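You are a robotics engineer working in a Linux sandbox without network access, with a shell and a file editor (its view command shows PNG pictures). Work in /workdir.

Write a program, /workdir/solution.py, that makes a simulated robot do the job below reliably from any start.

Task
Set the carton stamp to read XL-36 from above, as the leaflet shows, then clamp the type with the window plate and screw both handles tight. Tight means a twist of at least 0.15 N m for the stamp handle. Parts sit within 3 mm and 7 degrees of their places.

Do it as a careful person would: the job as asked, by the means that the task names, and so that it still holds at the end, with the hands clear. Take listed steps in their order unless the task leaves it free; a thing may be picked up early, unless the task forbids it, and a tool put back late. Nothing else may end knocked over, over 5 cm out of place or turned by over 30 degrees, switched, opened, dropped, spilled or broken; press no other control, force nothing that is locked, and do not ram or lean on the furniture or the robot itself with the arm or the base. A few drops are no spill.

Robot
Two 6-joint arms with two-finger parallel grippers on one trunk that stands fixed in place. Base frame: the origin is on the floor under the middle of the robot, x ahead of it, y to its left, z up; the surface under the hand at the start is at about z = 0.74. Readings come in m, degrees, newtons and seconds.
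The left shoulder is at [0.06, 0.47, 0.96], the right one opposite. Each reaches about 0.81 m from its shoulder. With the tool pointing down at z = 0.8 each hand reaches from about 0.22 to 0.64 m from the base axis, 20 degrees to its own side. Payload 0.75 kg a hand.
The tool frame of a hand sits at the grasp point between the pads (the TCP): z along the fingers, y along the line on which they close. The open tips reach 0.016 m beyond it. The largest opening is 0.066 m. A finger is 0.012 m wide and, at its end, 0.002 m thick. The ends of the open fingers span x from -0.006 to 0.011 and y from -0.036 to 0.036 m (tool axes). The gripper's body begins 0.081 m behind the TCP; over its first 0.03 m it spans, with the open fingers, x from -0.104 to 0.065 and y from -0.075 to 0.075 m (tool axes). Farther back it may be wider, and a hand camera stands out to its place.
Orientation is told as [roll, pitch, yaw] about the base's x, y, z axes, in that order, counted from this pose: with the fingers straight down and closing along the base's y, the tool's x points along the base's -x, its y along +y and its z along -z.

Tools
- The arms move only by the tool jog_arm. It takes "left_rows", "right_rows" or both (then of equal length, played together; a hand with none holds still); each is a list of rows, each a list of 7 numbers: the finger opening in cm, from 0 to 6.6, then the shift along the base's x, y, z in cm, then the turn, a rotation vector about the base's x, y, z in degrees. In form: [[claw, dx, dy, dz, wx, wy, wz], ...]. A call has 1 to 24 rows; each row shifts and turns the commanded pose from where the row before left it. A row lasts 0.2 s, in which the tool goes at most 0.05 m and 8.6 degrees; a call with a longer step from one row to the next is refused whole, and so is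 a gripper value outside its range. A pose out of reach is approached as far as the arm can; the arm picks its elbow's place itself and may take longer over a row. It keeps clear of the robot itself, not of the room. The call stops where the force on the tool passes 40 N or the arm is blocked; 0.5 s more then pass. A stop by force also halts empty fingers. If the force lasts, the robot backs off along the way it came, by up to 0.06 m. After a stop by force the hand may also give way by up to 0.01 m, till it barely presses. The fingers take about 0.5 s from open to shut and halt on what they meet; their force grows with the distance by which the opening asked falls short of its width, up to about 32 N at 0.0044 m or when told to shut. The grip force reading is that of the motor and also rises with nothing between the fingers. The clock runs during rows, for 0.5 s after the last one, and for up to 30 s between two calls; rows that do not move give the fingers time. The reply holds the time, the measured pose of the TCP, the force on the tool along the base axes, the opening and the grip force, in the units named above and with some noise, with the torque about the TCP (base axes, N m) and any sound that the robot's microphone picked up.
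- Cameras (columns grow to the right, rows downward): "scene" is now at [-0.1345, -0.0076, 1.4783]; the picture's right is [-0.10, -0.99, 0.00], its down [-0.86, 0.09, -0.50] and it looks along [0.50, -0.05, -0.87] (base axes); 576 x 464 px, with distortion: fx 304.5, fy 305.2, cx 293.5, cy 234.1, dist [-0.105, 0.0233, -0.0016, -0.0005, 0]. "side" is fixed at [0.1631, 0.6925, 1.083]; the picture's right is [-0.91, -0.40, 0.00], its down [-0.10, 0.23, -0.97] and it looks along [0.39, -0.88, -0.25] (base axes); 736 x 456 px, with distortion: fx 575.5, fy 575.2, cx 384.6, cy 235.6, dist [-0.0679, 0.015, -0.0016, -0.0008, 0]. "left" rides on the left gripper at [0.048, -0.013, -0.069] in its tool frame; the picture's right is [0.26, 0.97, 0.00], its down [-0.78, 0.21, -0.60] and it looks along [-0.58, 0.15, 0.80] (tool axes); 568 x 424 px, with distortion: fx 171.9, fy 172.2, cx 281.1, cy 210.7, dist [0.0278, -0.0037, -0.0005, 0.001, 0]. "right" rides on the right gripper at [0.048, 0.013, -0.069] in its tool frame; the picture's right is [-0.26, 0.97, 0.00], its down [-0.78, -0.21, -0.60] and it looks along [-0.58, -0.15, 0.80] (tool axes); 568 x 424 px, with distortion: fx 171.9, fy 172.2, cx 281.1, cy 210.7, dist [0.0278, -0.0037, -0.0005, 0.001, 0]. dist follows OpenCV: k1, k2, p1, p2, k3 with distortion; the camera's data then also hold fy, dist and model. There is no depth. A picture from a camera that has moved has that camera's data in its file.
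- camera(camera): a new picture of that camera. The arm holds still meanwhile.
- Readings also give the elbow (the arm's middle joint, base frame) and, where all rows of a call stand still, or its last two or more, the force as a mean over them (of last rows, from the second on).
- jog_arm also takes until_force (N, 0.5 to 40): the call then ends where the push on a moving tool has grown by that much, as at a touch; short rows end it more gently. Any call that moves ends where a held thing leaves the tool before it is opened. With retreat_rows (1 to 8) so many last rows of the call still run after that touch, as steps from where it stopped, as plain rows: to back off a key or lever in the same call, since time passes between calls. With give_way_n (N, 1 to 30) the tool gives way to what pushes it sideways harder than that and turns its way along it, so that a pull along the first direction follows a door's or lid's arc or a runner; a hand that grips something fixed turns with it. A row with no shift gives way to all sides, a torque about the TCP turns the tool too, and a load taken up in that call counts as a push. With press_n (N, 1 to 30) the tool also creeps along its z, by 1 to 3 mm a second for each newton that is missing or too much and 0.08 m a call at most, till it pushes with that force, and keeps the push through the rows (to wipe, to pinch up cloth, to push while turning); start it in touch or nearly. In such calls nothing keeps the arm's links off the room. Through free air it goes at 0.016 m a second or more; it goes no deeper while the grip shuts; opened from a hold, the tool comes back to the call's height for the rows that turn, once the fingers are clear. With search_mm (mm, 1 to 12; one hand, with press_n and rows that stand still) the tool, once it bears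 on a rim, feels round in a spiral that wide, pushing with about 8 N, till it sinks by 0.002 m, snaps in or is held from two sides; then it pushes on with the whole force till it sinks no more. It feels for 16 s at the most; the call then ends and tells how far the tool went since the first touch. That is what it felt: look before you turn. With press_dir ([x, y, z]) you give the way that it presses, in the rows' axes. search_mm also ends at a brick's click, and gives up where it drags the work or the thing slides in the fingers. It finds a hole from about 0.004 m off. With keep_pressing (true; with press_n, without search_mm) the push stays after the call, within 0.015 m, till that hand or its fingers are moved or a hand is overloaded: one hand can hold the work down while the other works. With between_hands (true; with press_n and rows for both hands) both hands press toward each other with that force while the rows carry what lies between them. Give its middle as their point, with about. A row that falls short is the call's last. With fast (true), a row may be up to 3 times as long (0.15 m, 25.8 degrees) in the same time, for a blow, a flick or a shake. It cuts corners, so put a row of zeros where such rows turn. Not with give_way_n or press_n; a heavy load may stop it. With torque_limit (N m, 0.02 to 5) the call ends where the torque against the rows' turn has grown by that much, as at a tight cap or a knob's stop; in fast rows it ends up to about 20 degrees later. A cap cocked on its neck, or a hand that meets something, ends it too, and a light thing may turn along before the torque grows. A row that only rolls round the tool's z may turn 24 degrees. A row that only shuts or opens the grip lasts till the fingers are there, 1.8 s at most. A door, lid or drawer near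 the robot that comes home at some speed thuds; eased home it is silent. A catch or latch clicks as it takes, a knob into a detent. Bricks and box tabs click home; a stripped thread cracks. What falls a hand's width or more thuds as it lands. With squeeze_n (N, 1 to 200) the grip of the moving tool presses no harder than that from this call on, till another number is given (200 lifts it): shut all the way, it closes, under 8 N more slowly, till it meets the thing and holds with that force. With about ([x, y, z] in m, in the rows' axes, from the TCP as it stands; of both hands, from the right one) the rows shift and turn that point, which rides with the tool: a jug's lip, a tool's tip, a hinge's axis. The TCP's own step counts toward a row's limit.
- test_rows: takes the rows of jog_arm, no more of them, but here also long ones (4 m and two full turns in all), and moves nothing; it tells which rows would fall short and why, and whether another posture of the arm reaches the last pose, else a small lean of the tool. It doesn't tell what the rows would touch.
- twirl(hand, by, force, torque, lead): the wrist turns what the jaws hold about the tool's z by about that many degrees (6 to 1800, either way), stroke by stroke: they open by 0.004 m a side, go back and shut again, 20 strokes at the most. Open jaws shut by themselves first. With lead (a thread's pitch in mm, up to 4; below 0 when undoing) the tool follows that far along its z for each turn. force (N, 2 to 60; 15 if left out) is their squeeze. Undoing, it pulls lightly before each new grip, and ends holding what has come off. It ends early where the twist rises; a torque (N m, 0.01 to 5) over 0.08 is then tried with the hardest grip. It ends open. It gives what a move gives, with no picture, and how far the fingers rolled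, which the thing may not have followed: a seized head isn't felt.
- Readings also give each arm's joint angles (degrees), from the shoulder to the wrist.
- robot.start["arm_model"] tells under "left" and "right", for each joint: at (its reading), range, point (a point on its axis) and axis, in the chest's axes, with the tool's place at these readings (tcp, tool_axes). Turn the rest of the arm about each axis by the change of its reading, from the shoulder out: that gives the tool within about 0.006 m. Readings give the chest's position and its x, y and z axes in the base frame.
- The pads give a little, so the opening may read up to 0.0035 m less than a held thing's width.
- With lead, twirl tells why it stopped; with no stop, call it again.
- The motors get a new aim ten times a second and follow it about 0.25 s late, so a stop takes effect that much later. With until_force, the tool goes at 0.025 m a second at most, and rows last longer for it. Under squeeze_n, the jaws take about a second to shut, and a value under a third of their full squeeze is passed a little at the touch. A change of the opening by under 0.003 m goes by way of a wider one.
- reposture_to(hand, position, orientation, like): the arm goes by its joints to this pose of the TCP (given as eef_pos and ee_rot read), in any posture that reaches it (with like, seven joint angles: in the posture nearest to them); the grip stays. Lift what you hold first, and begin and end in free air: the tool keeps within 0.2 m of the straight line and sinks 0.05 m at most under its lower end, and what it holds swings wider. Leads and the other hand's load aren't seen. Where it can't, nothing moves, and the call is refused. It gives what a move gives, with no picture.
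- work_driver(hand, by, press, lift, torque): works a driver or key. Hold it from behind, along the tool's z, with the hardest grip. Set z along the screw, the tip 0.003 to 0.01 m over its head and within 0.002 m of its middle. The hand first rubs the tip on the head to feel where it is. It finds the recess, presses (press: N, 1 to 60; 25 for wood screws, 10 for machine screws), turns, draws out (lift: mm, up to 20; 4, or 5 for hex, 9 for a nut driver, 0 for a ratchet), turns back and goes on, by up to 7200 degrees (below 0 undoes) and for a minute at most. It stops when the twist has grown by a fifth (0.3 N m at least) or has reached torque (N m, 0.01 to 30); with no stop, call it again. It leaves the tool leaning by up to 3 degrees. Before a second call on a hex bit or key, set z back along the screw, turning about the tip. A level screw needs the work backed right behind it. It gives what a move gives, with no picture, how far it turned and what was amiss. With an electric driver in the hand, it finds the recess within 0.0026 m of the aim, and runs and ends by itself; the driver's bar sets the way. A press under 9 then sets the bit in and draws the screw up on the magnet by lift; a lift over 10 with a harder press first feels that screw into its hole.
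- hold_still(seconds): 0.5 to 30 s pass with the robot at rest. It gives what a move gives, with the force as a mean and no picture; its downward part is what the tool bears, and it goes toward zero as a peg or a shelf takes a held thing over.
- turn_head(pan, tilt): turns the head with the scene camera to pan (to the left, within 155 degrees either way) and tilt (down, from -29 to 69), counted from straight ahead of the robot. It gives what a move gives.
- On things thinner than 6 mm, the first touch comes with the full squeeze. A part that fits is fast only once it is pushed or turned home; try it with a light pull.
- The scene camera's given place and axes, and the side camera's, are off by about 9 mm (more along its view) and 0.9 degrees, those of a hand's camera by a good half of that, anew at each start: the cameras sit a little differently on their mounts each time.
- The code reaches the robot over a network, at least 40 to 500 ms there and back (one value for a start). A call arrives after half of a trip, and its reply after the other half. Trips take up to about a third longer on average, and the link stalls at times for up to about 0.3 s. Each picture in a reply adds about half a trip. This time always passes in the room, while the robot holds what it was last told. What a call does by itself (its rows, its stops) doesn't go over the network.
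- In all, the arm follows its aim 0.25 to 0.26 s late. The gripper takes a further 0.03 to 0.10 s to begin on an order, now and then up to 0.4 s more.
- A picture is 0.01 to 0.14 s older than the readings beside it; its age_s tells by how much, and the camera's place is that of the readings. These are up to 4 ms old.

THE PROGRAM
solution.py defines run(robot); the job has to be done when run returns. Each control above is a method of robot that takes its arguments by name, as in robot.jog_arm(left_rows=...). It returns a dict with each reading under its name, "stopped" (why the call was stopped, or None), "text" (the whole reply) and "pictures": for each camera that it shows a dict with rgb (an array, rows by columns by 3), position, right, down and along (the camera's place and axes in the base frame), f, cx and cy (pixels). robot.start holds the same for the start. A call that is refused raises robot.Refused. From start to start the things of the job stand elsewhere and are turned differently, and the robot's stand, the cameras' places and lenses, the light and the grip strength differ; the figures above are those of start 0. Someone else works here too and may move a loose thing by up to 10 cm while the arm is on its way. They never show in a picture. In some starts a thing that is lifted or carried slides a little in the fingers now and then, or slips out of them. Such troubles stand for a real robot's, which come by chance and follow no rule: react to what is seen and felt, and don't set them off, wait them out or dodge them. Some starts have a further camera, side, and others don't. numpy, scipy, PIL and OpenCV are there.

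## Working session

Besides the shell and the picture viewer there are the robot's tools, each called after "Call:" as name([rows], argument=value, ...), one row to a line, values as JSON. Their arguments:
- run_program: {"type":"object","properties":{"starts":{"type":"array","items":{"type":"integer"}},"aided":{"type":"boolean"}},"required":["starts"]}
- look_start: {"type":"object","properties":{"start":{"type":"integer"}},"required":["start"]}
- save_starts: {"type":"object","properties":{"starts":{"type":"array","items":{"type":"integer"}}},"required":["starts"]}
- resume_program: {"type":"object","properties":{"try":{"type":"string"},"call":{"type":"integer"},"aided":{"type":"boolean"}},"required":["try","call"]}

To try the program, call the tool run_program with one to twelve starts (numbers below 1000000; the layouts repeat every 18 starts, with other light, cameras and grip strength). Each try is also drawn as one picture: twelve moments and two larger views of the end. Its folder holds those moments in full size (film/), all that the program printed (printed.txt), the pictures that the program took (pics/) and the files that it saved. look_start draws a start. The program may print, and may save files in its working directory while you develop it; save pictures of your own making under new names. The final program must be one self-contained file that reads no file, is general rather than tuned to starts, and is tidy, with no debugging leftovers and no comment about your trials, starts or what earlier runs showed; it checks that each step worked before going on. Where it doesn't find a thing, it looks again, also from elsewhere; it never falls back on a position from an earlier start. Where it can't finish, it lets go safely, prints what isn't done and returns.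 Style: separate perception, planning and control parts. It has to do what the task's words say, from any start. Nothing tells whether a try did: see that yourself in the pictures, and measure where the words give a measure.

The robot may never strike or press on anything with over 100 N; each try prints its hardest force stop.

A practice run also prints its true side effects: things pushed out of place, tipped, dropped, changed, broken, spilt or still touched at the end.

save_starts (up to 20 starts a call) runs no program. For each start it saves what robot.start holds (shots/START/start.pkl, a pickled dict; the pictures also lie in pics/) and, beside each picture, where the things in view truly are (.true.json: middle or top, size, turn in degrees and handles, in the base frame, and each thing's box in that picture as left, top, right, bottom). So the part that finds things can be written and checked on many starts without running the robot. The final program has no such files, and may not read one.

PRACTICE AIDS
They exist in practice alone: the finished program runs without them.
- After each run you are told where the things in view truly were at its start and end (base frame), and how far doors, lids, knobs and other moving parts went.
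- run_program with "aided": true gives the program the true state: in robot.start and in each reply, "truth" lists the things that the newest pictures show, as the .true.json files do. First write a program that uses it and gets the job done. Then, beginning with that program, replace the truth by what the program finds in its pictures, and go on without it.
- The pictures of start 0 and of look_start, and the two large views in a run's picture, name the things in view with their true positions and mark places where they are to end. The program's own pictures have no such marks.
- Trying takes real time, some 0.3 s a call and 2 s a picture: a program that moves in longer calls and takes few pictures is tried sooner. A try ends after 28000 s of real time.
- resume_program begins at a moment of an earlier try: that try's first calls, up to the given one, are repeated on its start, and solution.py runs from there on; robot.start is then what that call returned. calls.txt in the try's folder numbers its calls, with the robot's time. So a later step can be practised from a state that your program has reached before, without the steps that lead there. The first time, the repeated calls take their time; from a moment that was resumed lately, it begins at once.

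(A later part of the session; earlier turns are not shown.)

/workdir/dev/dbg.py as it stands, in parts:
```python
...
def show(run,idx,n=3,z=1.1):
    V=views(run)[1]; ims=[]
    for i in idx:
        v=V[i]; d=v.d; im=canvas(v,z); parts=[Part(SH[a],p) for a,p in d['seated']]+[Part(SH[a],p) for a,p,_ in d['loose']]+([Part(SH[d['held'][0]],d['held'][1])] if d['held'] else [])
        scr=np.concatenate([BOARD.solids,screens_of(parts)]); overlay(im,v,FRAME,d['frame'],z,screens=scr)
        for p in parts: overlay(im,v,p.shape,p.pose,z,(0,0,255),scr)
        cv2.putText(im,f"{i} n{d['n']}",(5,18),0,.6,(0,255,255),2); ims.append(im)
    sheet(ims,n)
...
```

Call:
run_program(starts=[308,309,310,311,312,313,314,315,316,317], aided=true)

```text
start 308: the program ran to its end; ended at 1256 s after 563 calls; force stops 0; side effects: none; picture: runs/032_start308/film.png
truly, at the start (base frame, m): letter x type middle [0.389, -0.068, 0.767], turned 73.0 degrees; letter l type middle [0.415, -0.145, 0.767], turned 13.0 degrees; dash type middle [0.357, -0.116, 0.756], turned -45.0 degrees; figure three type middle [0.658, 0.15, 0.756], turned 171.0 degrees; figure six type middle [0.385, 0.15, 0.756], turned -85.0 degrees; window plate middle [0.64, -0.19, 0.763], turned -90.0 degrees; stamp handle middle [0.383, 0.009, 0.775], turned 72.0 degrees; stamp handle middle [0.393, -0.235, 0.775], turned -10.0 degrees; figure two type middle [0.455, 0.02, 0.767], turned -90.0 degrees; stamp frame middle [0.52, -0.12, 0.775], turned -90.0 degrees; stamp board middle [0.54, -0.12, 0.75], turned -90.0 degrees; figure four type middle [0.535, 0.02, 0.767], turned -90.0 degrees; letter m type middle [0.615, 0.02, 0.767], turned -90.0 degrees
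truly, at the end (base frame, m): letter x type middle [0.521, -0.083, 0.767], turned 89.0 degrees; letter l type middle [0.521, -0.103, 0.767], turned -91.0 degrees; dash type middle [0.521, -0.118, 0.767], turned 89.0 degrees; figure three type middle [0.521, -0.134, 0.767], turned -91.0 degrees; figure six type middle [0.52, -0.154, 0.767], turned -91.0 degrees; window plate middle [0.521, -0.119, 0.785], turned -91.0 degrees; stamp handle middle [0.519, -0.189, 0.812], turned -179.0 degrees; stamp handle middle [0.522, -0.049, 0.812], turned -91.0 degrees
calls 563 sim 1255.9 real 1826 mishaps ['mishap the right arm stopped: (emulated slip)', 'mishap the right arm stopped: (emulated slip)']

start 309: the program ran to its end; ended at 1173 s after 563 calls; force stops 0; side effects: none; picture: runs/032_start309/film.png
truly, at the start (base frame, m): letter x type middle [0.573, -0.419, 0.756], turned 123.0 degrees; letter l type middle [0.389, -0.074, 0.767], turned -51.0 degrees; dash type middle [0.444, -0.289, 0.767], turned -84.0 degrees; figure three type middle [0.677, -0.064, 0.767], turned 77.0 degrees; figure six type middle [0.469, 0.154, 0.756], turned 143.0 degrees; window plate middle [0.64, -0.19, 0.763], turned -90.0 degrees; stamp handle middle [0.393, -0.323, 0.775], turned -4.0 degrees; stamp handle middle [0.408, -0.481, 0.755], turned -32.0 degrees; figure two type middle [0.455, 0.02, 0.767], turned -90.0 degrees; figure four type middle [0.535, 0.02, 0.767], turned -90.0 degrees; stamp frame middle [0.52, -0.12, 0.775], turned -90.0 degrees; stamp board middle [0.54, -0.12, 0.75], turned -90.0 degrees; letter m type middle [0.615, 0.02, 0.767], turned -90.0 degrees
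truly, at the end (base frame, m): letter x type middle [0.518, -0.084, 0.767], turned 91.0 degrees; letter l type middle [0.518, -0.104, 0.767], turned -89.0 degrees; dash type middle [0.519, -0.119, 0.767], turned 91.0 degrees; figure three type middle [0.519, -0.135, 0.767], turned -89.0 degrees; figure six type middle [0.519, -0.155, 0.767], turned -89.0 degrees; window plate middle [0.519, -0.12, 0.785], turned -89.0 degrees; stamp handle middle [0.517, -0.05, 0.812], turned 1.0 degrees; stamp handle middle [0.519, -0.19, 0.812], turned 19.0 degrees
calls 563 sim 1172.9 real 1745 mishaps ['mishap the right arm stopped: (emulated slip)', 'mishap the right arm stopped: (emulated slip)']

start 310: the program ran to its end; ended at 1543 s after 629 calls; force stops 0; side effects: none; picture: runs/032_start310/film.png
truly, at the start (base frame, m): letter x type middle [0.421, -0.261, 0.767], turned -139.0 degrees; letter l type middle [0.42, -0.081, 0.767], turned 45.0 degrees; dash type middle [0.528, -0.182, 0.767], turned 112.0 degrees; figure three type middle [0.361, 0.217, 0.756], turned -159.0 degrees; figure six type middle [0.414, 0.047, 0.767], turned -83.0 degrees; window plate middle [0.64, -0.09, 0.763], turned -90.0 degrees; stamp handle middle [0.483, -0.309, 0.764], turned -154.0 degrees; stamp handle middle [0.63, -0.253, 0.775], turned -160.0 degrees; figure two type middle [0.455, 0.12, 0.767], turned -90.0 degrees; stamp frame middle [0.52, -0.02, 0.775], turned -90.0 degrees; figure four type middle [0.535, 0.12, 0.767], turned -90.0 degrees; stamp board middle [0.54, -0.02, 0.75], turned -90.0 degrees; letter m type middle [0.615, 0.12, 0.767], turned -90.0 degrees
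truly, at the end (base frame, m): letter x type middle [0.522, 0.016, 0.767], turned 89.0 degrees; letter l type middle [0.521, -0.004, 0.767], turned -91.0 degrees; dash type middle [0.521, -0.02, 0.767], turned 89.0 degrees; figure three type middle [0.521, -0.035, 0.767], turned -91.0 degrees; figure six type middle [0.52, -0.055, 0.767], turned -91.0 degrees; window plate middle [0.522, -0.02, 0.785], turned -91.0 degrees; stamp handle middle [0.519, -0.09, 0.812], turned -14.0 degrees; stamp handle middle [0.523, 0.05, 0.812], turned -102.0 degrees; figure two type middle [0.456, 0.12, 0.767], turned -90.0 degrees
calls 629 sim 1542.3 real 2086 mishaps ['mishap the right arm stopped: (emulated slip)', 'mishap the right arm stopped: (emulated slip)']

start 311: the program ran to its end; ended at 817 s after 366 calls; force stops 0; side effects: none; picture: runs/032_start311/film.png
truly, at the start (base frame, m): letter x type middle [0.427, -0.112, 0.767], turned -63.0 degrees; letter l type middle [0.47, 0.242, 0.756], turned -50.0 degrees; dash type middle [0.467, -0.315, 0.746], turned 37.0 degrees; figure three type middle [0.397, 0.138, 0.767], turned -105.0 degrees; figure six type middle [0.41, 0.058, 0.767], turned 68.0 degrees; window plate middle [0.64, -0.09, 0.763], turned -90.0 degrees; stamp handle middle [0.539, -0.255, 0.775], turned 134.0 degrees; stamp handle middle [0.365, -0.121, 0.764], turned 25.0 degrees; figure two type middle [0.455, 0.12, 0.767], turned -90.0 degrees; stamp frame middle [0.52, -0.02, 0.775], turned -90.0 degrees; figure four type middle [0.535, 0.12, 0.767], turned -90.0 degrees; stamp board middle [0.54, -0.02, 0.75], turned -90.0 degrees; letter m type middle [0.615, 0.12, 0.767], turned -90.0 degrees
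truly, at the end (base frame, m): letter x type middle [0.52, 0.016, 0.767], turned 90.0 degrees; letter l type middle [0.52, -0.004, 0.767], turned -90.0 degrees; dash type middle [0.52, -0.019, 0.767], turned -90.0 degrees; figure three type middle [0.52, -0.035, 0.767], turned -90.0 degrees; figure six type middle [0.52, -0.055, 0.767], turned -90.0 degrees; window plate middle [0.52, -0.019, 0.785], turned -90.0 degrees; stamp handle middle [0.573, -0.012, 0.766], turned 57.0 degrees; stamp handle middle [0.52, 0.05, 0.818], turned 104.0 degrees; figure two type middle [0.455, 0.12, 0.767], turned -90.0 degrees
Stopped because the handle is out of reach. Not done: fitting the right handle; screwing the left handle down; screwing the right handle down; screwing the right handle snug; screwing the left handle snug; screwing the left handle tight; screwing the right handle tight.
calls 366 sim 816.9 real 1011 mishaps ['mishap the right arm stopped: (emulated slip)', 'mishap the right arm stopped: (emulated slip)', 'mishap the handle is out of reach', 'mishap the handle is out of reach', 'mishap the handle is out of reach', 'mishap the handle is out of reach', 'mishap the handle is out of reach', 'mishap the handle is out of reach', 'mishap the handle is out of reach', 'mishap the handle is out of reach', 'mishap the handle is out of reach']

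start 312: the program ran to its end; ended at 414 s after 171 calls; force stops 0; side effects: none; picture: runs/032_start312/film.png
truly, at the start (base frame, m): letter x type middle [0.582, -0.024, 0.767], turned 140.0 degrees; letter l type middle [0.591, 0.275, 0.756], turned -175.0 degrees; dash type middle [0.495, -0.28, 0.756], turned -93.0 degrees; figure three type middle [0.366, 0.222, 0.756], turned 89.0 degrees; figure six type middle [0.403, 0.096, 0.767], turned 34.0 degrees; window plate middle [0.64, -0.09, 0.763], turned -90.0 degrees; stamp handle middle [0.399, -0.054, 0.775], turned -159.0 degrees; stamp handle middle [0.362, -0.238, 0.764], turned -4.0 degrees; figure two type middle [0.455, 0.12, 0.767], turned -90.0 degrees; figure four type middle [0.535, 0.12, 0.767], turned -90.0 degrees; stamp frame middle [0.52, -0.02, 0.775], turned -90.0 degrees; stamp board middle [0.54, -0.02, 0.75], turned -90.0 degrees; letter m type middle [0.615, 0.12, 0.767], turned -90.0 degrees
truly, at the end (base frame, m): letter x type middle [0.52, 0.005, 0.767], turned 90.0 degrees; letter l type middle [0.591, 0.275, 0.756], turned -175.0 degrees; dash type middle [0.495, -0.28, 0.756], turned -93.0 degrees; figure three type middle [0.366, 0.222, 0.756], turned 89.0 degrees; figure six type middle [0.403, 0.096, 0.767], turned 34.0 degrees; window plate middle [0.64, -0.09, 0.763], turned -90.0 degrees; stamp handle middle [0.399, -0.054, 0.775], turned -159.0 degrees; stamp handle middle [0.362, -0.238, 0.764], turned -4.0 degrees; figure two type middle [0.455, 0.12, 0.767], turned -90.0 degrees
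Stopped because the X is not to be found. Not done: setting the type X; setting the type L; setting the type -; setting the type 3; setting the type 6; laying the window plate; fitting the left handle; fitting the right handle; screwing the left handle down; screwing the right handle down; screwing the right handle snug; screwing the left handle snug; screwing the left handle tight; screwing the right handle tight.
calls 171 sim 414.4 real 542 mishaps ['mishap the left arm stopped: (emulated slip)']

start 313: the program ran to its end; ended at 1373 s after 733 calls; force stops 0; side effects: none; picture: runs/032_start313/film.png
truly, at the start (base frame, m): letter x type middle [0.587, -0.139, 0.767], turned -35.0 degrees; letter l type middle [0.356, -0.084, 0.756], turned -123.0 degrees; dash type middle [0.623, -0.355, 0.746], turned -9.0 degrees; figure three type middle [0.486, 0.226, 0.756], turned 115.0 degrees; figure six type middle [0.386, 0.042, 0.767], turned -141.0 degrees; window plate middle [0.64, -0.14, 0.763], turned -90.0 degrees; stamp handle middle [0.419, -0.17, 0.775], turned 161.0 degrees; stamp handle middle [0.254, -0.329, 0.755], turned 109.0 degrees; figure two type middle [0.455, 0.07, 0.767], turned -90.0 degrees; figure four type middle [0.535, 0.07, 0.767], turned -90.0 degrees; stamp frame middle [0.52, -0.07, 0.775], turned -90.0 degrees; stamp board middle [0.54, -0.07, 0.75], turned -90.0 degrees; letter m type middle [0.615, 0.07, 0.767], turned -90.0 degrees
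truly, at the end (base frame, m): letter x type middle [0.48, -0.012, 0.767], turned 108.0 degrees; letter l type middle [0.487, -0.031, 0.767], turned -72.0 degrees; dash type middle [0.492, -0.046, 0.767], turned 108.0 degrees; figure three type middle [0.497, -0.061, 0.767], turned -72.0 degrees; figure six type middle [0.503, -0.08, 0.767], turned -72.0 degrees; window plate middle [0.475, -0.048, 0.782], turned -85.0 degrees; stamp handle middle [0.469, 0.021, 0.818], turned 73.0 degrees; stamp handle middle [0.514, -0.111, 0.818], turned 90.0 degrees
Stopped because the handle is not in its place. Not done: fitting the right handle; screwing the left handle down; screwing the right handle down; screwing the right handle snug; screwing the left handle snug; screwing the left handle tight; screwing the right handle tight.
calls 733 sim 1372.7 real 1855 mishaps ['mishap the right arm stopped: (emulated slip)', 'mishap the right arm stopped: (emulated slip)', 'mishap the handle sits badly in the fingers', 'mishap the handle sits badly in the fingers', 'mishap the handle is not in its place', 'mishap something keeps the fingers from the handle', 'mishap the handle sits badly in the fingers', 'mishap the handle sits badly in the fingers', 'mishap the handle sits badly in the fingers', 'mishap the handle sits badly in the fingers', 'mishap the handle sits badly in the fingers', 'mishap the handle sits badly in the fingers', 'mishap the handle sits badly in the fingers', 'mishap the handle sits badly in the fingers', 'mishap the handle sits badly in the fingers', 'mishap the handle is not in its place']

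start 314: the program ran to its end; ended at 1515 s after 708 calls; force stops 0; side effects: none; picture: runs/032_start314/film.png
truly, at the start (base frame, m): letter x type middle [0.345, -0.116, 0.754], turned -109.0 degrees; letter l type middle [0.647, 0.268, 0.749], turned 173.0 degrees; dash type middle [0.394, -0.217, 0.767], turned 135.0 degrees; figure three type middle [0.666, 0.04, 0.767], turned 170.0 degrees; figure six type middle [0.576, 0.198, 0.767], turned 120.0 degrees; window plate middle [0.64, -0.09, 0.763], turned -90.0 degrees; stamp handle middle [0.429, 0.01, 0.775], turned -40.0 degrees; stamp handle middle [0.44, -0.286, 0.764], turned 55.0 degrees; figure two type middle [0.455, 0.12, 0.767], turned -90.0 degrees; figure four type middle [0.535, 0.12, 0.767], turned -90.0 degrees; stamp frame middle [0.52, -0.02, 0.775], turned -90.0 degrees; stamp board middle [0.54, -0.02, 0.75], turned -90.0 degrees; letter m type middle [0.615, 0.12, 0.767], turned -90.0 degrees
truly, at the end (base frame, m): letter x type middle [0.52, 0.014, 0.767], turned -93.0 degrees; letter l type middle [0.52, -0.006, 0.767], turned -93.0 degrees; dash type middle [0.519, -0.021, 0.767], turned 87.0 degrees; figure three type middle [0.518, -0.037, 0.767], turned -93.0 degrees; figure six type middle [0.517, -0.057, 0.767], turned -93.0 degrees; window plate middle [0.519, -0.022, 0.785], turned -93.0 degrees; stamp handle middle [0.522, 0.048, 0.812], turned -50.0 degrees; stamp handle middle [0.516, -0.092, 0.812], turned -22.0 degrees; figure two type middle [0.456, 0.119, 0.767], turned -90.0 degrees
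calls 708 sim 1515.1 real 2080 mishaps ['mishap the left arm stopped: (emulated slip)', 'mishap the right arm stopped: stopped in row 1 (right hand)', 'mishap the left arm stopped: (emulated slip)', 'mishap the right arm stopped: stopped in row 14 (right hand', 'mishap the left arm stopped: stopped in row 9 (left hand): ']

start 315: the program ran to its end; ended at 1396 s after 629 calls; force stops 0; side effects: none; picture: runs/032_start315/film.png
truly, at the start (base frame, m): letter x type middle [0.502, -0.18, 0.767], turned -14.0 degrees; letter l type middle [0.641, 0.053, 0.767], turned -176.0 degrees; dash type middle [0.444, -0.284, 0.756], turned -158.0 degrees; figure three type middle [0.552, 0.223, 0.767], turned -147.0 degrees; figure six type middle [0.405, 0.245, 0.756], turned 157.0 degrees; window plate middle [0.64, -0.09, 0.763], turned -90.0 degrees; stamp handle middle [0.389, -0.098, 0.775], turned 121.0 degrees; stamp handle middle [0.426, -0.177, 0.775], turned -32.0 degrees; figure two type middle [0.455, 0.12, 0.767], turned -90.0 degrees; figure four type middle [0.535, 0.12, 0.767], turned -90.0 degrees; stamp frame middle [0.52, -0.02, 0.775], turned -90.0 degrees; stamp board middle [0.54, -0.02, 0.75], turned -90.0 degrees; letter m type middle [0.615, 0.12, 0.767], turned -90.0 degrees
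truly, at the end (base frame, m): letter x type middle [0.521, 0.016, 0.767], turned -91.0 degrees; letter l type middle [0.521, -0.004, 0.767], turned -91.0 degrees; dash type middle [0.52, -0.019, 0.767], turned 89.0 degrees; figure three type middle [0.52, -0.035, 0.767], turned -92.0 degrees; figure six type middle [0.52, -0.055, 0.767], turned -92.0 degrees; window plate middle [0.521, -0.02, 0.785], turned -92.0 degrees; stamp handle middle [0.522, 0.05, 0.812], turned 166.0 degrees; stamp handle middle [0.518, -0.09, 0.812], turned -122.0 degrees; figure two type middle [0.456, 0.12, 0.767], turned -90.0 degrees
calls 629 sim 1395.9 real 2023 mishaps ['mishap the left arm stopped: (emulated slip)', 'mishap the right arm stopped: (emulated slip)']

start 316: the program ran to its end; ended at 1556 s after 651 calls; force stops 0; side effects: none; picture: runs/032_start316/film.png
truly, at the start (base frame, m): letter x type middle [0.39, -0.16, 0.767], turned 85.0 degrees; letter l type middle [0.456, 0.272, 0.749], turned 22.0 degrees; dash type middle [0.62, 0.051, 0.767], turned -6.0 degrees; figure three type middle [0.458, 0.026, 0.767], turned -47.0 degrees; figure six type middle [0.421, -0.079, 0.767], turned -62.0 degrees; window plate middle [0.64, -0.09, 0.763], turned -90.0 degrees; stamp handle middle [0.472, -0.316, 0.764], turned -30.0 degrees; stamp handle middle [0.574, -0.291, 0.764], turned 68.0 degrees; figure two type middle [0.455, 0.12, 0.767], turned -90.0 degrees; figure four type middle [0.535, 0.12, 0.767], turned -90.0 degrees; stamp frame middle [0.52, -0.02, 0.775], turned -90.0 degrees; stamp board middle [0.54, -0.02, 0.75], turned -90.0 degrees; letter m type middle [0.615, 0.12, 0.767], turned -90.0 degrees
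truly, at the end (base frame, m): letter x type middle [0.522, 0.016, 0.767], turned -90.0 degrees; letter l type middle [0.522, -0.004, 0.767], turned -90.0 degrees; dash type middle [0.522, -0.019, 0.767], turned 90.0 degrees; figure three type middle [0.522, -0.035, 0.767], turned -90.0 degrees; figure six type middle [0.522, -0.055, 0.767], turned -90.0 degrees; window plate middle [0.523, -0.019, 0.785], turned -90.0 degrees; stamp handle middle [0.523, 0.05, 0.812], turned 169.0 degrees; stamp handle middle [0.522, -0.09, 0.812], turned -43.0 degrees; figure two type middle [0.456, 0.12, 0.767], turned -90.0 degrees
calls 651 sim 1555.6 real 2123 mishaps ['mishap the right arm stopped: (emulated slip)', 'mishap the right arm stopped: (emulated slip)']

start 317: the program ran to its end; ended at 1668 s after 683 calls; force stops 0; side effects: none; picture: runs/032_start317/film.png
truly, at the start (base frame, m): letter x type middle [0.481, -0.25, 0.767], turned 61.0 degrees; letter l type middle [0.471, 0.216, 0.767], turned 71.0 degrees; dash type middle [0.365, 0.069, 0.756], turned -93.0 degrees; figure three type middle [0.557, 0.222, 0.767], turned -68.0 degrees; figure six type middle [0.412, 0.172, 0.767], turned -136.0 degrees; window plate middle [0.64, -0.09, 0.763], turned -90.0 degrees; stamp handle middle [0.366, -0.217, 0.764], turned -6.0 degrees; stamp handle middle [0.427, -0.061, 0.775], turned 156.0 degrees; figure two type middle [0.455, 0.12, 0.767], turned -90.0 degrees; figure four type middle [0.535, 0.12, 0.767], turned -90.0 degrees; stamp frame middle [0.52, -0.02, 0.775], turned -90.0 degrees; stamp board middle [0.54, -0.02, 0.75], turned -90.0 degrees
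truly, at the end (base frame, m): letter x type middle [0.521, 0.017, 0.767], turned -90.0 degrees; letter l type middle [0.521, -0.003, 0.767], turned -90.0 degrees; dash type middle [0.521, -0.018, 0.767], turned -90.0 degrees; figure three type middle [0.521, -0.034, 0.767], turned -90.0 degrees; figure six type middle [0.521, -0.055, 0.767], turned -89.0 degrees; window plate middle [0.521, -0.018, 0.785], turned -90.0 degrees; stamp handle middle [0.521, 0.051, 0.812], turned -84.0 degrees; stamp handle middle [0.521, -0.089, 0.812], turned 48.0 degrees; figure two type middle [0.456, 0.12, 0.767], turned -90.0 degrees
calls 683 sim 1667.8 real 2317 mishaps ['mishap the left arm stopped: (emulated slip)', 'mishap the right arm stopped: (emulated slip)', 'mishap something keeps the fingers from a handle']
```

```bash
cd /workdir; grep -n -E "INJECT|mishap|step|move" runs/032_start312/trace.txt | cut -c1-170 | head -20; echo; grep -E "INJECT|mishap|step|move| frame " runs/032_start313/trace.txt | cut -c1-170 | sed -n 1,70p
```

```text
1:   0     0 step finding the stamp
5:  17    38 step setting the type X
7:  19    48 move X left True [62.2 -4.2 15.8] True [ 0.  36.3  0. ]
13:  32    74 INJECTED X [-0.9 31.6 75.1]
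14:  32    74 mishap the left arm stopped: (emulated slip)
94:    self.persist(step)
97:    return step()

   0     0 step finding the stamp
  17    36 step setting the type X
  19    48 move X right True [ 67.  -69.3  15.8] True [ 0.  36.3  0. ]
  28    68 INJECTED X [ 67.7 -68.2  53.5]
  28    68 mishap the right arm stopped: (emulated slip)
  41    96 move X right True [ 66.9 -68.5  15.8] True [ 0.  36.3  0. ]
  61   135 step setting the type L
  63   138 move L right True [-164.1  -14.7    4.9] True [ 0.  16.1  0. ]
  82   166 step setting the type -
  82   166 move X right False [ 102.1 -286.6   -0. ] False [-55.5 -21.9  11. ]
  87   177 move - right False [ 103.8 -286.1   -4.7] False [-54.3 -18.3   6.4]
 106   216 move - right False [-68.4 -13.3   6.3] False [-70. -15.   0.]
 122   252 move - right True [-70.4 -14.7  16. ] True [0.  0.6 0. ]
 143   294 step setting the type 3
 143   294 move 3 left False [-34.2 296.    4.9] True [-70.  75.   0.]
 148   307 move 3 left False [-33.9 295.7   5. ] True [-70.  75.   0.]
 160   330 move 3 right True [-68.5  74.8  16. ] True [  0.  -15.4   0. ]
 167   347 move 3 right True [-68.9  74.9  15.9] True [  0.  -15.4   0. ]
 201   402 step setting the type 6
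 201   402 move 6 right True [-134.5  112.2   15.8] True [  0.  -35.1   0. ]
 204   413 frame 0.35/22 0.98/54 [8.6 0.2 0.1]
 221   446 step laying the window plate
 223   448 move plate right True [120.3 -70.3  12.6] True [ 0.  0. 35.]
 233   471 INJECTED plate [109.7 -62.7  68.7]
 233   471 mishap the right arm stopped: (emulated slip)
 240   482 move plate right True [109.5 -63.   12.7] True [ 0.  0. 35.]
 259   516 step fitting the left handle
 261   518 move handle right True [-101.2  -99.8   24.6] True [ 0. 70. 43.]
 269   532 mishap the handle sits badly in the fingers
 283   557 move handle right False [-266.4 -258.6    4.4] False [-222. -195.  -11.]
 297   584 frame 0.31/11 0.73/27 [ 1.3  0.3 -0.4]
 297   584 move handle right True [-221.  -195.2   13.5] True [ 0. 70. 43.]
 305   601 mishap the handle sits badly in the fingers
 310   610 frame 0.78/32 0.98/41 [ 1.  -0.8  0.4]
 315   618 frame 0.90/27 0.86/27 [-0.5  0.1  0.2]
 317   622 frame 0.77/45 1.00/62 [-0.7  1.3 -0.4]
 319   625 move handle left True [-187.1   80.1   13.7] True [ 0.3 70.4 43. ]
 330   651 frame 0.77/58 0.88/66 [ 2.4 -0.6 -0.1]
 332   654 frame 0.88/63 0.88/62 [0.1 0.1 0.1]
 337   660 frame 0.85/59 0.89/62 [ 0.2 -0.   0.1]
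 341   666 frame 0.88/63 0.84/60 [-0.2  0.   0.1]
 351   680 frame 0.82/58 0.88/62 [ 0.3 -0.1  0. ]
 362   695 frame 0.88/63 0.84/60 [-0.1 -0.1  0. ]
 369   704 frame 0.60/40 0.87/59 [ 0.6 -0.1 -0. ]
 374   711 frame 0.82/50 0.85/52 [ 0.1 -0.2  0. ]
 376   716 frame 0.27/21 0.96/77 [ 1.6 -0.2  0.2]
 376   716 mishap the handle is not in its place
 381   721 move handle right True [ 0.6 69.5 66.7] True [ 4.8 69.5 43. ]
 390   745 mishap something keeps the fingers from the handle
 395   752 frame 0.59/35 0.97/58 [ 0.7 -0.8  0.4]
 395   752 move handle left True [ 0.6 69.5 66.7] True [ 5.  68.7 43. ]
 398   761 frame 0.20/17 0.88/71 [-3.5  0.1  0.1]
 406   778 frame 0.45/30 0.91/62 [ 0.3  0.4 -0.7]
 408   780 frame 0.30/22 0.89/64 [ 4.4  0.9 -2.6]
 415   789 frame 0.32/24 0.82/64 [ 0.8  3.5 -2.9]
 415   789 mishap the handle sits badly in the fingers
 418   795 frame 0.09/3 0.21/8 [159.8  95.5  53.1]
 423   803 frame 0.06/3 0.16/8 [-8.1  0.2 -0.5]
 425   808 frame 0.15/12 0.91/64 [-35.7  16.9  24.5]
 425   808 step fitting the right handle
 427   812 move handle right True [-224.4   32.7   13.7] True [ -5.2 -45.6  43. ]
 431   824 frame 0.26/15 0.62/39 [-3.1 -0.2  2.4]
 438   838 frame 0.21/16 0.64/47 [-1.5  3.8 -0.8]
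 440   840 frame 0.14/9 0.62/44 [-1.4  3.5 -0.8]
 450   854 frame 0.08/5 0.40/28 [-2.1  3.2 -1.3]
 454   861 frame 0.11/8 0.41/38 [ 8.5  0.1 -0. ]
 463   874 frame 0.10/8 0.42/33 [-2.4  3.2 -1.5]
 470   885 frame 0.10/7 0.38/36 [ 8.3  1.1 -0.1]
 470   885 mishap the handle sits badly in the fingers
 473   892 frame 0.19/9 0.77/37 [ 1.1  4.6 -0.4]
```

```bash
cd /workdir; grep -E "INJECT|mishap" runs/032_start314/trace.txt | cut -c1-400; grep -E "INJECT|mishap" runs/032_start317/trace.txt | cut -c1-200;  grep -E "INJECT|mishap" runs/032_start311/trace.txt | cut -c1-200 | head -4
```

```text
 138   279 INJECTED 3 [113.   34.8  80.8]
 138   279 mishap the left arm stopped: (emulated slip)
 237   491 mishap the right arm stopped: stopped in row 1 (right hand): the held thing left the tool; the commanded pose is now the measured one
 277   566 INJECTED handle [-91.4  29.8  57.1]
 277   566 mishap the left arm stopped: (emulated slip)
 294   604 mishap the right arm stopped: stopped in row 14 (right hand): the held thing left the tool; the commanded pose is now the measured one
 343   693 mishap the left arm stopped: stopped in row 9 (left hand): the held thing left the tool; the commanded pose is now the measured one
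 179   431 INJECTED 6 [-92.4 155.6  84.6]
 179   431 mishap the left arm stopped: (emulated slip)
 269   641 INJECTED plate [ 37.6 -16.2  70.6]
 269   641 mishap the right arm stopped: (emulated slip)
 388   901 mishap something keeps the fingers from a handle
  31    79 INJECTED X [-93.2 -87.2  83.5]
  31    79 mishap the right arm stopped: (emulated slip)
 269   637 INJECTED handle [23.6  2.2 90.8]
 269   637 mishap the right arm stopped: (emulated slip)
```

```bash
cd /workdir; sed -n '/^ 167 /,/^ 310 /p' runs/032_start313/trace.txt | cut -c1-150; cat tmp/w4.py
```

```text
 167   347 look 36 r True [-0.6 -0.4  0.   0.  -0.1 -0. ]
 167   347 move 3 right True [-68.9  74.9  15.9] True [  0.  -15.4   0. ]
 169   349 look 37 r True [ 0.2 -0.1  0.1  0.  -0.1 -0. ]
 174   358 at grasp [-0.3  0.3 -1.1 -0.4  0.5  0.3]
 175   359 gripped 30.9 32.0
 179   371 look 38 r True [-0.3 -0.2 -0.1  0.  -0.   0. ]
 179   371 held 3 0.94/90 0.94/90 [ 0.1  0.3  2.  -0.2 -0.4 -0.7] False
 181   373 look 39 r True [-0.1 -0.6  0.1  0.  -0.   0. ]
 181   373 held 3 0.76/74 0.76/74 [ 0.6  0.4  0.7 -0.  -0.2  0.2] False
 182   375 aligned [-0.5 -0.9  0.2  0.1  0.3 -0.4]
 183   378 lowered [ 0.9  1.3 -2.3  0.1 -0.1  0.2]
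 184   378 look 40 r True [ 0.1 -0.2 -0.1  0.  -0.   0. ]
 184   378 held 3 0.78/76 0.78/76 [ 0.6  0.4  0.7  0.  -0.8 -0. ] False
 184   378 foot -2.1
 186   381 aligned [-0.4 -0.6 -1.3  0.1  0.1 -0.1]
 187   383 lowered [ 1.   1.4  0.1  0.4 -0.4 -0.1]
 188   383 look 41 r True [ 0.2 -0.3 -0.1  0.  -0.   0. ]
 188   383 held 3 0.73/71 0.73/71 [ 0.7  0.4  0.6 -0.   0.3  0.2] False
 188   383 foot 0.4
 194   393 aligned [ 0.2  0.6  0.6 -0.2  0.1 -0.1]
 195   395 lowered [ 1.2 -2.2 -9.6 -0.3  0.2 -0.2]
 196   395 look 42 r True [ 0.1 -0.1 -0.2  0.   0.   0. ]
 196   395 held 3 0.82/78 0.82/78 [ 0.6  0.4  0.8  0.  -0.2  0.2] False
 196   395 foot -9.6
 198   399 slid [ 1.  -0.1  1.8 -0.  -0.  -0.1]
 201   402 look 43 r True [-0.1 -0.3 -0.3  0.  -0.   0. ]
 201   402 seated 3 0.91/66 [ 0.3 -0.9  0.3 -0.2  0.2  0. ]
 201   402 step setting the type 6
 201   402 move 6 right True [-134.5  112.2   15.8] True [  0.  -35.1   0. ]
 204   413 frame 0.35/22 0.98/54 [8.6 0.2 0.1]
 204   413 look 44 r True [ 0.1  0.3 -0.5  0.   0.  -0. ]
 206   418 at grasp [-0.3 -0.   0.6  0.  -0.   0.1]
 207   419 gripped 30.9 32.0
 211   431 look 45 r True [-0.1 -0.4 -0.1  0.  -0.1  0. ]
 211   431 held 6 0.83/77 0.83/77 [ 1.   0.1  1.9 -0.2  1.5 -0.6] False
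 213   434 look 46 r True [-0.1 -0.3 -0.   0.  -0.   0. ]
 213   434 held 6 0.84/79 0.84/79 [ 1.1  0.2  1.7 -0.3  1.6  0. ] False
 214   436 aligned [ 0.3  0.4 -0.2  0.2 -0.1 -0.1]
 215   438 lowered [-0.1 -0.7 -4.8 -0.2 -0.3  0.1]
 216   438 look 47 r True [-0.1 -0.4  0.1  0.  -0.  -0. ]
 216   438 held 6 0.74/61 0.74/61 [ 1.   0.2  1.5 -0.2  0.3  0. ] False
 216   438 foot -4.2
 218   443 slid [ 1.  -0.7  2.5 -0.1 -0.2 -0.1]
 221   446 look 48 r True [-0.2 -0.1 -0.3 -0.  -0.   0. ]
 221   446 seated 6 0.95/64 [ 0.1 -0.5  0.1 -0.1 -0.3 -0.1]
 221   446 step laying the window plate
 223   448 look 49 r True [ 0.7 -0.1  0.  -0.   0.1 -0.1]
 223   448 move plate right True [120.3 -70.3  12.6] True [ 0.  0. 35.]
 226   460 look 50 r True [ 0.1 -0.2 -0.2  0.1  0.  -0. ]
 228   465 at grasp [ 0.6  0.6  0.4  0.1 -0.1 -0.2]
 229   466 gripped 36.9 37.8
 233   471 INJECTED plate [109.7 -62.7  68.7]
 233   471 mishap the right arm stopped: (emulated slip)
 238   476 look 51 r True [-0.1 -0.1  0.   0.   0.  -0. ]
 240   482 look 52 r True [-0. -0.  0.  0. -0.  0.]
 240   482 move plate right True [109.5 -63.   12.7] True [ 0.  0. 35.]
 243   494 look 53 r True [ 0.1 -0.3  0.1  0.  -0.   0. ]
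 245   498 at grasp [-0.4  0.5 -0.6  0.2  0.2 -0. ]
 246   500 gripped 36.9 37.8
 249   504 look 54 r True [-0.1  0.  -0.  -0.   0.   0.1]
 249   504 held plate 0.95/311 0.95/311 [-0.4  0.3  0.3 -0.2 -0.4 -0.1] False
 251   506 look 55 r True [-0.2  0.2 -0.1 -0.1 -0.   0.1]
 251   506 held plate 0.93/304 0.93/304 [-0.4  0.2  0.3 -0.2 -0.4 -0.2] False
 253   509 aligned [ 0.3 -0.5  0.7 -0.4  0.3 -0.2]
 254   511 lowered [-0.2  0.  -5.5 -0.1  0.2  0.1]
 255   511 look 56 r True [-0.2 -0.1 -0.3 -0.1 -0.   0. ]
 255   511 held plate 0.92/303 0.92/303 [-0.2  0.5 -0.4  0.2 -0.3 -0. ] False
 255   511 foot -4.8
 256   514 plate down [-0.2 -0.4  2.3 -0.1  0.   0.2]
 259   516 look 57 r True [-0.4 -0.   0.  -0.   0.   0.1]
 259   516 seated plate 0.91/421 [-0.5 -0.1 -0.   0.1 -0.5  0.3]
 259   516 step fitting the left handle
 261   518 look 58 r True [-0.2  0.4 -0.  -0.1  0.   0.1]
 261   518 move handle right True [-101.2  -99.8   24.6] True [ 0. 70. 43.]
 263   521 look 59 r True [-0.1  0.2 -0.1 -0.1  0.   0. ]
 265   525 at grasp [ 0.1  0.4 -0.7 -0.2  0.1 -0.1]
 266   527 gripped 30.6 32.0
 269   532 look 60 r True [-0.2  0.9 -0.1 -0.1 -0.  -0.2]
 269   532 held handle 0.68/25 0.90/34 [-2.4 -1.4  7.6  1.2  1.6  3.6] True
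 269   532 mishap the handle sits badly in the fingers
 272   538 look 61 r True [-0.   0.5  0.3 -0.   0.  -0. ]
 272   538 held handle 0.73/27 0.73/27 [ 0.  -0.1 -0.   0.1  0.2 -0. ] False
 274   544 set down [-0.5  1.5  0.5  0.2  0.2  0. ]
 277   547 look 62 r True [-0.   0.1  0.4 -0.1  0.1 -0. ]
 277   547 seated handle 0.00/0 [0. 0. 0. 0. 0. 0.]
 279   550 look 63 r True [-0.3 -0.1  0.   0.  -0.1  0. ]
 279   550 seated handle 0.18/9 [-0.4 -3.3 -0.   0.1 -0.1 -0. ]
 281   554 look 64 r True [ 0.2 -0.1  0.  -0.   0.1  0.1]
 283   557 look 65 r True [ 0.   0.2  0.3  0.1 -0.1  0. ]
 283   557 move handle right False [-266.4 -258.6    4.4] False [-222. -195.  -11.]
 285   561 look 66 r True [ 0.1  0.1 -0.1 -0.   0.   0. ]
 287   565 at grasp [ 0.   0.2  0.5 -0.1 -0.1  0.1]
 288   566 gripped 30.0 32.0
 291   573 look 67 r True [ 0.1  0.2 -0.2  0.1  0.   0.1]
 291   573 held handle 1.00/40 1.00/40 [-0.6  0.   0.7  0.1  0.2 -0.1] False
 293   578 set down [ 0.8  0.5 -0.1  0.   0.  -0.2]
 297   584 frame 0.31/11 0.73/27 [ 1.3  0.3 -0.4]
 297   584 look 68 r True [ 0.3  0.2 -0.3 -0.1  0.   0. ]
 297   584 move handle right True [-221.  -195.2   13.5] True [ 0. 70. 43.]
 299   588 look 69 r True [-0.   0.1  0.5  0.2 -0.   0.1]
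 301   592 at grasp [-0.1 -0.3  0.1  0.   0.  -0.2]
 302   593 gripped 30.0 32.0
 305   601 look 70 r True [-0.1  0.8 -0.  -0.1  0.  -0.2]
 305   601 held handle 0.74/29 0.94/37 [-1.  -0.7  6.3  0.6  0.1  0.3] True
 305   601 mishap the handle sits badly in the fingers
 308   606 look 71 r True [ 0.2  0.3 -0.4 -0.1 -0.   0. ]
 308   606 held handle 0.85/34 0.85/34 [ 0.2  0.1 -0.1  0.1  0.4 -0. ] False
 310   610 frame 0.78/32 0.98/41 [ 1.  -0.8  0.4]
import sys,glob; sys.path.insert(0,'/workdir/dev')
from dbg import *
np.set_printoptions(precision=1)
# believed against true frame, at each view where either changes by >0.8
for d in [d for p in sys.argv[1:] for d in sorted(glob.glob(f'/workdir/runs/{p}*'))]:
    r=d.split('/')[-1]; st,V=views(r+'/'); y0=[t for t in st['truth'] if t['name']=='stamp board'][0]['centre'][1]; O=np.array([.52,y0,.751])
    steps=[(int(l.split()[0]),l.split(None,3)[3].strip()) for l in open(d+'/trace.txt') if ' step ' in l]
    lb=lt=np.zeros(3); out=[]
    for i,v in enumerate(V):
        t=[t for t in v.truth or [] if t['name']=='stamp frame']; G=v.d['frame']
        b=np.r_[G[:2,3]/MM,np.degrees(np.arctan2(G[1,0],G[0,0]))]; T=np.r_[(t[0]['centre'][:2]-O[:2])/MM,t[0]['yaw']+90] if t else lt
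        s=[s for n,s in steps if n<v.d['n']][-1]
        if s.startswith('screw') and len(sys.argv)>2: break
        if abs(b-lb).max()>.8 or abs(T-lt).max()>1.1: out.append(f"{i}{s.split()[0][:3]}{s.split()[-1][0]} b{b[0]:.1f},{b[1]:.1f},{b[2]:.1f} t{T[0]:.0f},{T[1]:.0f},{T[2]:.0f} |"); lb,lt=b,T
    print(r[4:],*out)
```

```bash
cd /workdir; python tmp/w4.py 032_start313 | cut -c1-1500; cat tmp/h1.py; python tmp/h1.py 032_start313/ | cut -c1-150 | tail -42
```

```text
start313 72fith b1.0,-0.8,0.4 t0,0,0 | 74fith b0.3,0.4,0.0 t0,0,0 | 77fith b2.7,-0.2,-0.1 t0,0,0 | 85fith b4.9,-0.5,0.1 t0,0,0 | 91fith b2.2,-1.1,0.7 t-1,1,1 | 92fith b2.5,-0.7,-0.0 t-1,7,0 | 93fith b6.9,0.2,-2.6 t3,8,-2 | 94fith b7.7,3.7,-5.5 t7,7,-5 | 95fith b7.7,3.7,-5.5 t-28,25,19 | 96fith b7.7,3.7,-5.5 t-30,24,19 | 97fith b-28.0,20.6,19.0 t-28,25,19 | 132fith b-27.1,20.9,19.3 t-28,25,19 |
import sys,glob; sys.path.insert(0,'/workdir/dev')
from dbg import *
np.set_printoptions(precision=1)
INV={v:k for k,v in NAMES.items()}
# held estimate (before this view's measurement) against truth
for run in sys.argv[1:]:
  for d in sorted(glob.glob(f'/workdir/runs/{run}*')):
    r=d.split('/')[-1]; st,V=views(r+'/'); y0=[t for t in st['truth'] if t['name']=='stamp board'][0]['centre'][1]; O=np.array([.52,y0,.751]); out=[]; fr=[]
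    for i,v in enumerate(V):
        t=[t for t in v.truth or [] if t['name']=='stamp frame']
        if t:
            e=np.r_[(v.d['frame'][:2,3]+O[:2]-t[0]['centre'][:2])/MM,np.degrees(np.arctan2(v.d['frame'][1,0],v.d['frame'][0,0]))-t[0]['yaw']-90]
            if abs(e).max()>1.6: fr.append(i)
        if not v.d['held']: continue
        n,p=v.d['held']; s=SH[n]; c=carry(p,s.centre)+O
        T=[t for t in v.truth if shape_of(t['name']) is s and (t['name'] in NAMES or 'plate' in t['name'] or 'handle' in t['name'])]
        if not T: continue
        t=min(T,key=lambda t:np.linalg.norm(t['centre']-c)); e=(c-t['centre'])/MM
        if np.linalg.norm(e)>2.2: out.append(f"{i}{n[0]}{e}")
    print(r,'frame off:',fr,'held off:',*out)Traceback (most recent call last):
  File "/workdir/tmp/h1.py", line 8, in <module>
    r=d.split('/')[-1]; st,V=views(r+'/'); y0=[t for t in st['truth'] if t['name']=='stamp board'][0]['centre'][1]; O=np.array([.52,y0,.751]); out=[]; fr=[]
                             ~~~~~^^^^^^^
  File "/workdir/dev/dbg.py", line 26, in views
    st,log=load(run); out=[]
           ~~~~^^^^^
  File "/workdir/dev/dbg.py", line 19, in load
    f=open(glob.glob(f'/workdir/runs/{run.rstrip("/")}{"" if run.endswith("/") else "*"}/log.pkl')[0],'rb'); out=[]
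           ~~~~~~~~~~~~~~~~~~~~~~~~~~~~~~~~~~~~~~~~~~~~~~~~~~~~~~~~~~~~~~~~~~~~~~~~~~~~~~~~~~~~~~~^^^
IndexError: list index out of range
```

```bash
cd /workdir; python tmp/h1.py 032_start313 | cut -c1-1500; grep -E "held handle|seated handle" runs/032_start313/trace.txt | cut -c1-120 | head -40; python -c "
import sys; sys.path.insert(0,'dev')
from dbg import *
show('032_start313/',[44,60,70,77,85,91],3,1.1)"
```

```text
032_start313 frame off: [77, 78, 79, 80, 81, 82, 83, 84, 85, 86, 87, 88, 89, 90, 91, 92, 93, 94, 95, 96, 97, 98, 99, 100, 101, 102, 103, 104, 105, 106, 107, 108, 109, 110, 111, 112, 113, 114, 115, 116, 117, 118, 119, 120, 121, 122, 123, 124, 125, 126, 127, 128, 129, 130, 131, 132, 133, 134, 135, 136, 137, 138, 139, 140, 141, 142, 143, 144, 145, 146, 147, 148, 149, 150, 151, 152, 153, 154, 155, 156, 157, 158, 159, 160, 161, 162, 163, 164, 165, 166, 167, 168, 169, 170, 171, 172, 173, 174] held off: 383[-0.4 -0.4  2.7] 423[0.7 0.5 2.4] 456[-0.8 -1.6  3.6] 476[-0.3  0.1  2.2] 61h[ 3.8 -4.5 -5.7] 71h[ 2.5 -4.  -4.9] 72h[ 2.  -3.4 -5.5] 92h[ 0.7 -2.8  0.6] 94h[ 1.  -2.3 -0.8] 102h[ 1.2  0.9 -3.2] 103h[ 1.3 -0.6 -4.9] 104h[ 1.7 -1.4 -5.2] 105h[ 2.2 -1.6 -4.9] 106h[ 1.5 -2.8 -1.6] 112h[-2.6 -1.5  3.1] 113h[-1.1 -0.5  3.3] 114h[-0.3 -2.8 -1.6] 121h[ 2.1  0.6 -2.7] 122h[ 1.  -2.1 -2.2] 129h[ 1.6  0.8 -2.2] 130h[-0.  -2.9 -1.2] 137h[ 0.7 -0.1 -2.4] 138h[ 1.1 -1.8 -3.6] 139h[ 1.3 -2.8 -0.8] 146h[ 1.5 -0.  -1.8] 147h[ 1.5 -1.8 -2.4] 154h[ 1.   0.9 -2.3] 155h[ 1.9 -1.8 -1.8] 162h[-0.4 -0.5  3.3] 163h[-0.8  0.1  2.7] 164h[-0.  -0.5  2.2] 165h[ 0.5 -2.8 -2.4]
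 269   532 held handle 0.68/25 0.90/34 [-2.4 -1.4  7.6  1.2  1.6  3.6] True
 272   538 held handle 0.73/27 0.73/27 [ 0.  -0.1 -0.   0.1  0.2 -0. ] False
 277   547 seated handle 0.00/0 [0. 0. 0. 0. 0. 0.]
 279   550 seated handle 0.18/9 [-0.4 -3.3 -0.   0.1 -0.1 -0. ]
 291   573 held handle 1.00/40 1.00/40 [-0.6  0.   0.7  0.1  0.2 -0.1] False
 305   601 held handle 0.74/29 0.94/37 [-1.  -0.7  6.3  0.6  0.1  0.3] True
 308   606 held handle 0.85/34 0.85/34 [ 0.2  0.1 -0.1  0.1  0.4 -0. ] False
 310   610 held handle 0.92/36 0.92/36 [ 0.5  0.4 -0.2  0.  -0.  -0. ] False
 315   618 seated handle 0.00/0 [-0. -0.  0.  0.  0.  0.]
 317   622 seated handle 0.10/5 [-0.6 -3.5 -0.1  0.1 -0.2 -0. ]
 330   651 held handle 0.97/39 0.97/39 [-0.9  0.6 -0.4 -0.1 -0.3  0.1] False
 332   654 held handle 0.89/37 0.89/37 [-0.8  0.5 -0.1 -0.6 -0.4  0.3] False
 337   660 held handle 0.86/35 0.86/35 [-0.7  0.5 -0.  -0.4  0.4  0.2] False
 341   666 held handle 0.89/36 0.89/36 [-0.5  0.4 -0.1 -0.6  0.8  0.3] False
 351   680 held handle 0.88/37 0.88/37 [-0.6  0.4  0.  -0.6  0.8  0.3] False
 362   695 held handle 0.89/36 0.89/36 [-0.5  0.3 -0.1 -0.6  0.7  0.3] False
 369   704 held handle 0.87/35 0.87/35 [-1.   0.6 -0.2 -0.7  0.   0.3] False
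 374   711 seated handle 0.92/48 [-2.8 -0.2 -0.8  0.1 -0.4 -0. ]
 376   716 seated handle 0.43/21 [-0.8  0.2 -0.   0.3 -0.2  0. ]
 379   719 seated handle 0.35/17 [-0.5 -2.8  0.1  0.1 -0.2 -0. ]
 381   721 seated handle 0.36/18 [-0.2 -3.1  0.1  0.1 -0.1 -0. ]
 393   747 seated handle 0.21/17 [-0.3  2.5 -0.1  0.3  0.1  0. ]
 395   752 seated handle 0.15/9 [-0.7 -4.   0.  -0.3  0.2 -0.1]
 406   778 held handle 0.96/42 0.96/42 [ 1.7  1.  -0.1 -1.3  1.1  0.7] False
 408   780 held handle 0.94/43 0.94/43 [ 1.9  0.9 -0.  -1.5  2.7  0.8] False
 415   789 held handle 0.72/35 0.98/43 [ 2.   0.6 -0.9 -0.9  8.8  2.5] True
 418   795 held handle 0.95/43 0.95/43 [-0.1 -0.   0.2  0.2 -1.  -0.1] False
 423   803 seated handle 0.17/2 [-0.1 -1.2  0.  -0.1  0.1 -0. ]
 425   808 seated handle 0.80/62 [ 0.1  4.2 -0.5 -0.3  0.3 -0. ]
 438   838 held handle 0.84/34 0.84/34 [-0.6  0.   0.2  0.   0.1 -0. ] False
 440   840 held handle 0.88/35 0.88/35 [-0.6  0.   0.4  0.3  0.1 -0.1] False
 450   854 held handle 0.52/20 0.52/20 [-1.  -1.3 -0.6  1.3 -0.6 -0.7] False
 454   861 held handle 0.57/23 0.57/23 [-1.3 -2.3 -0.9  1.9 -0.3 -1. ] False
 463   874 held handle 0.54/21 0.54/21 [-1.3 -2.5 -0.9  1.8 -0.3 -1. ] False
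 470   885 held handle 0.52/22 0.84/29 [-4.3 -0.  -3.1  4.5  5.  -5.7] True
 473   892 held handle 0.94/32 0.94/32 [ 0.3  0.2 -0.2 -0.   0.2  0. ] False
 478   901 seated handle 0.30/3 [ 0.1  0.7  0.1 -0.  -0.  -0. ]
 480   904 seated handle 0.23/11 [-0.3 -2.5 -0.2  0.1 -0.1 -0. ]
 494   935 held handle 0.76/28 0.76/28 [-0.9  0.4  0.2 -0.6 -0.9  0.3] False
 496   937 held handle 0.74/27 0.95/36 [-2.  -0.3  6.2  0.1 -1.1  0.5] True
```

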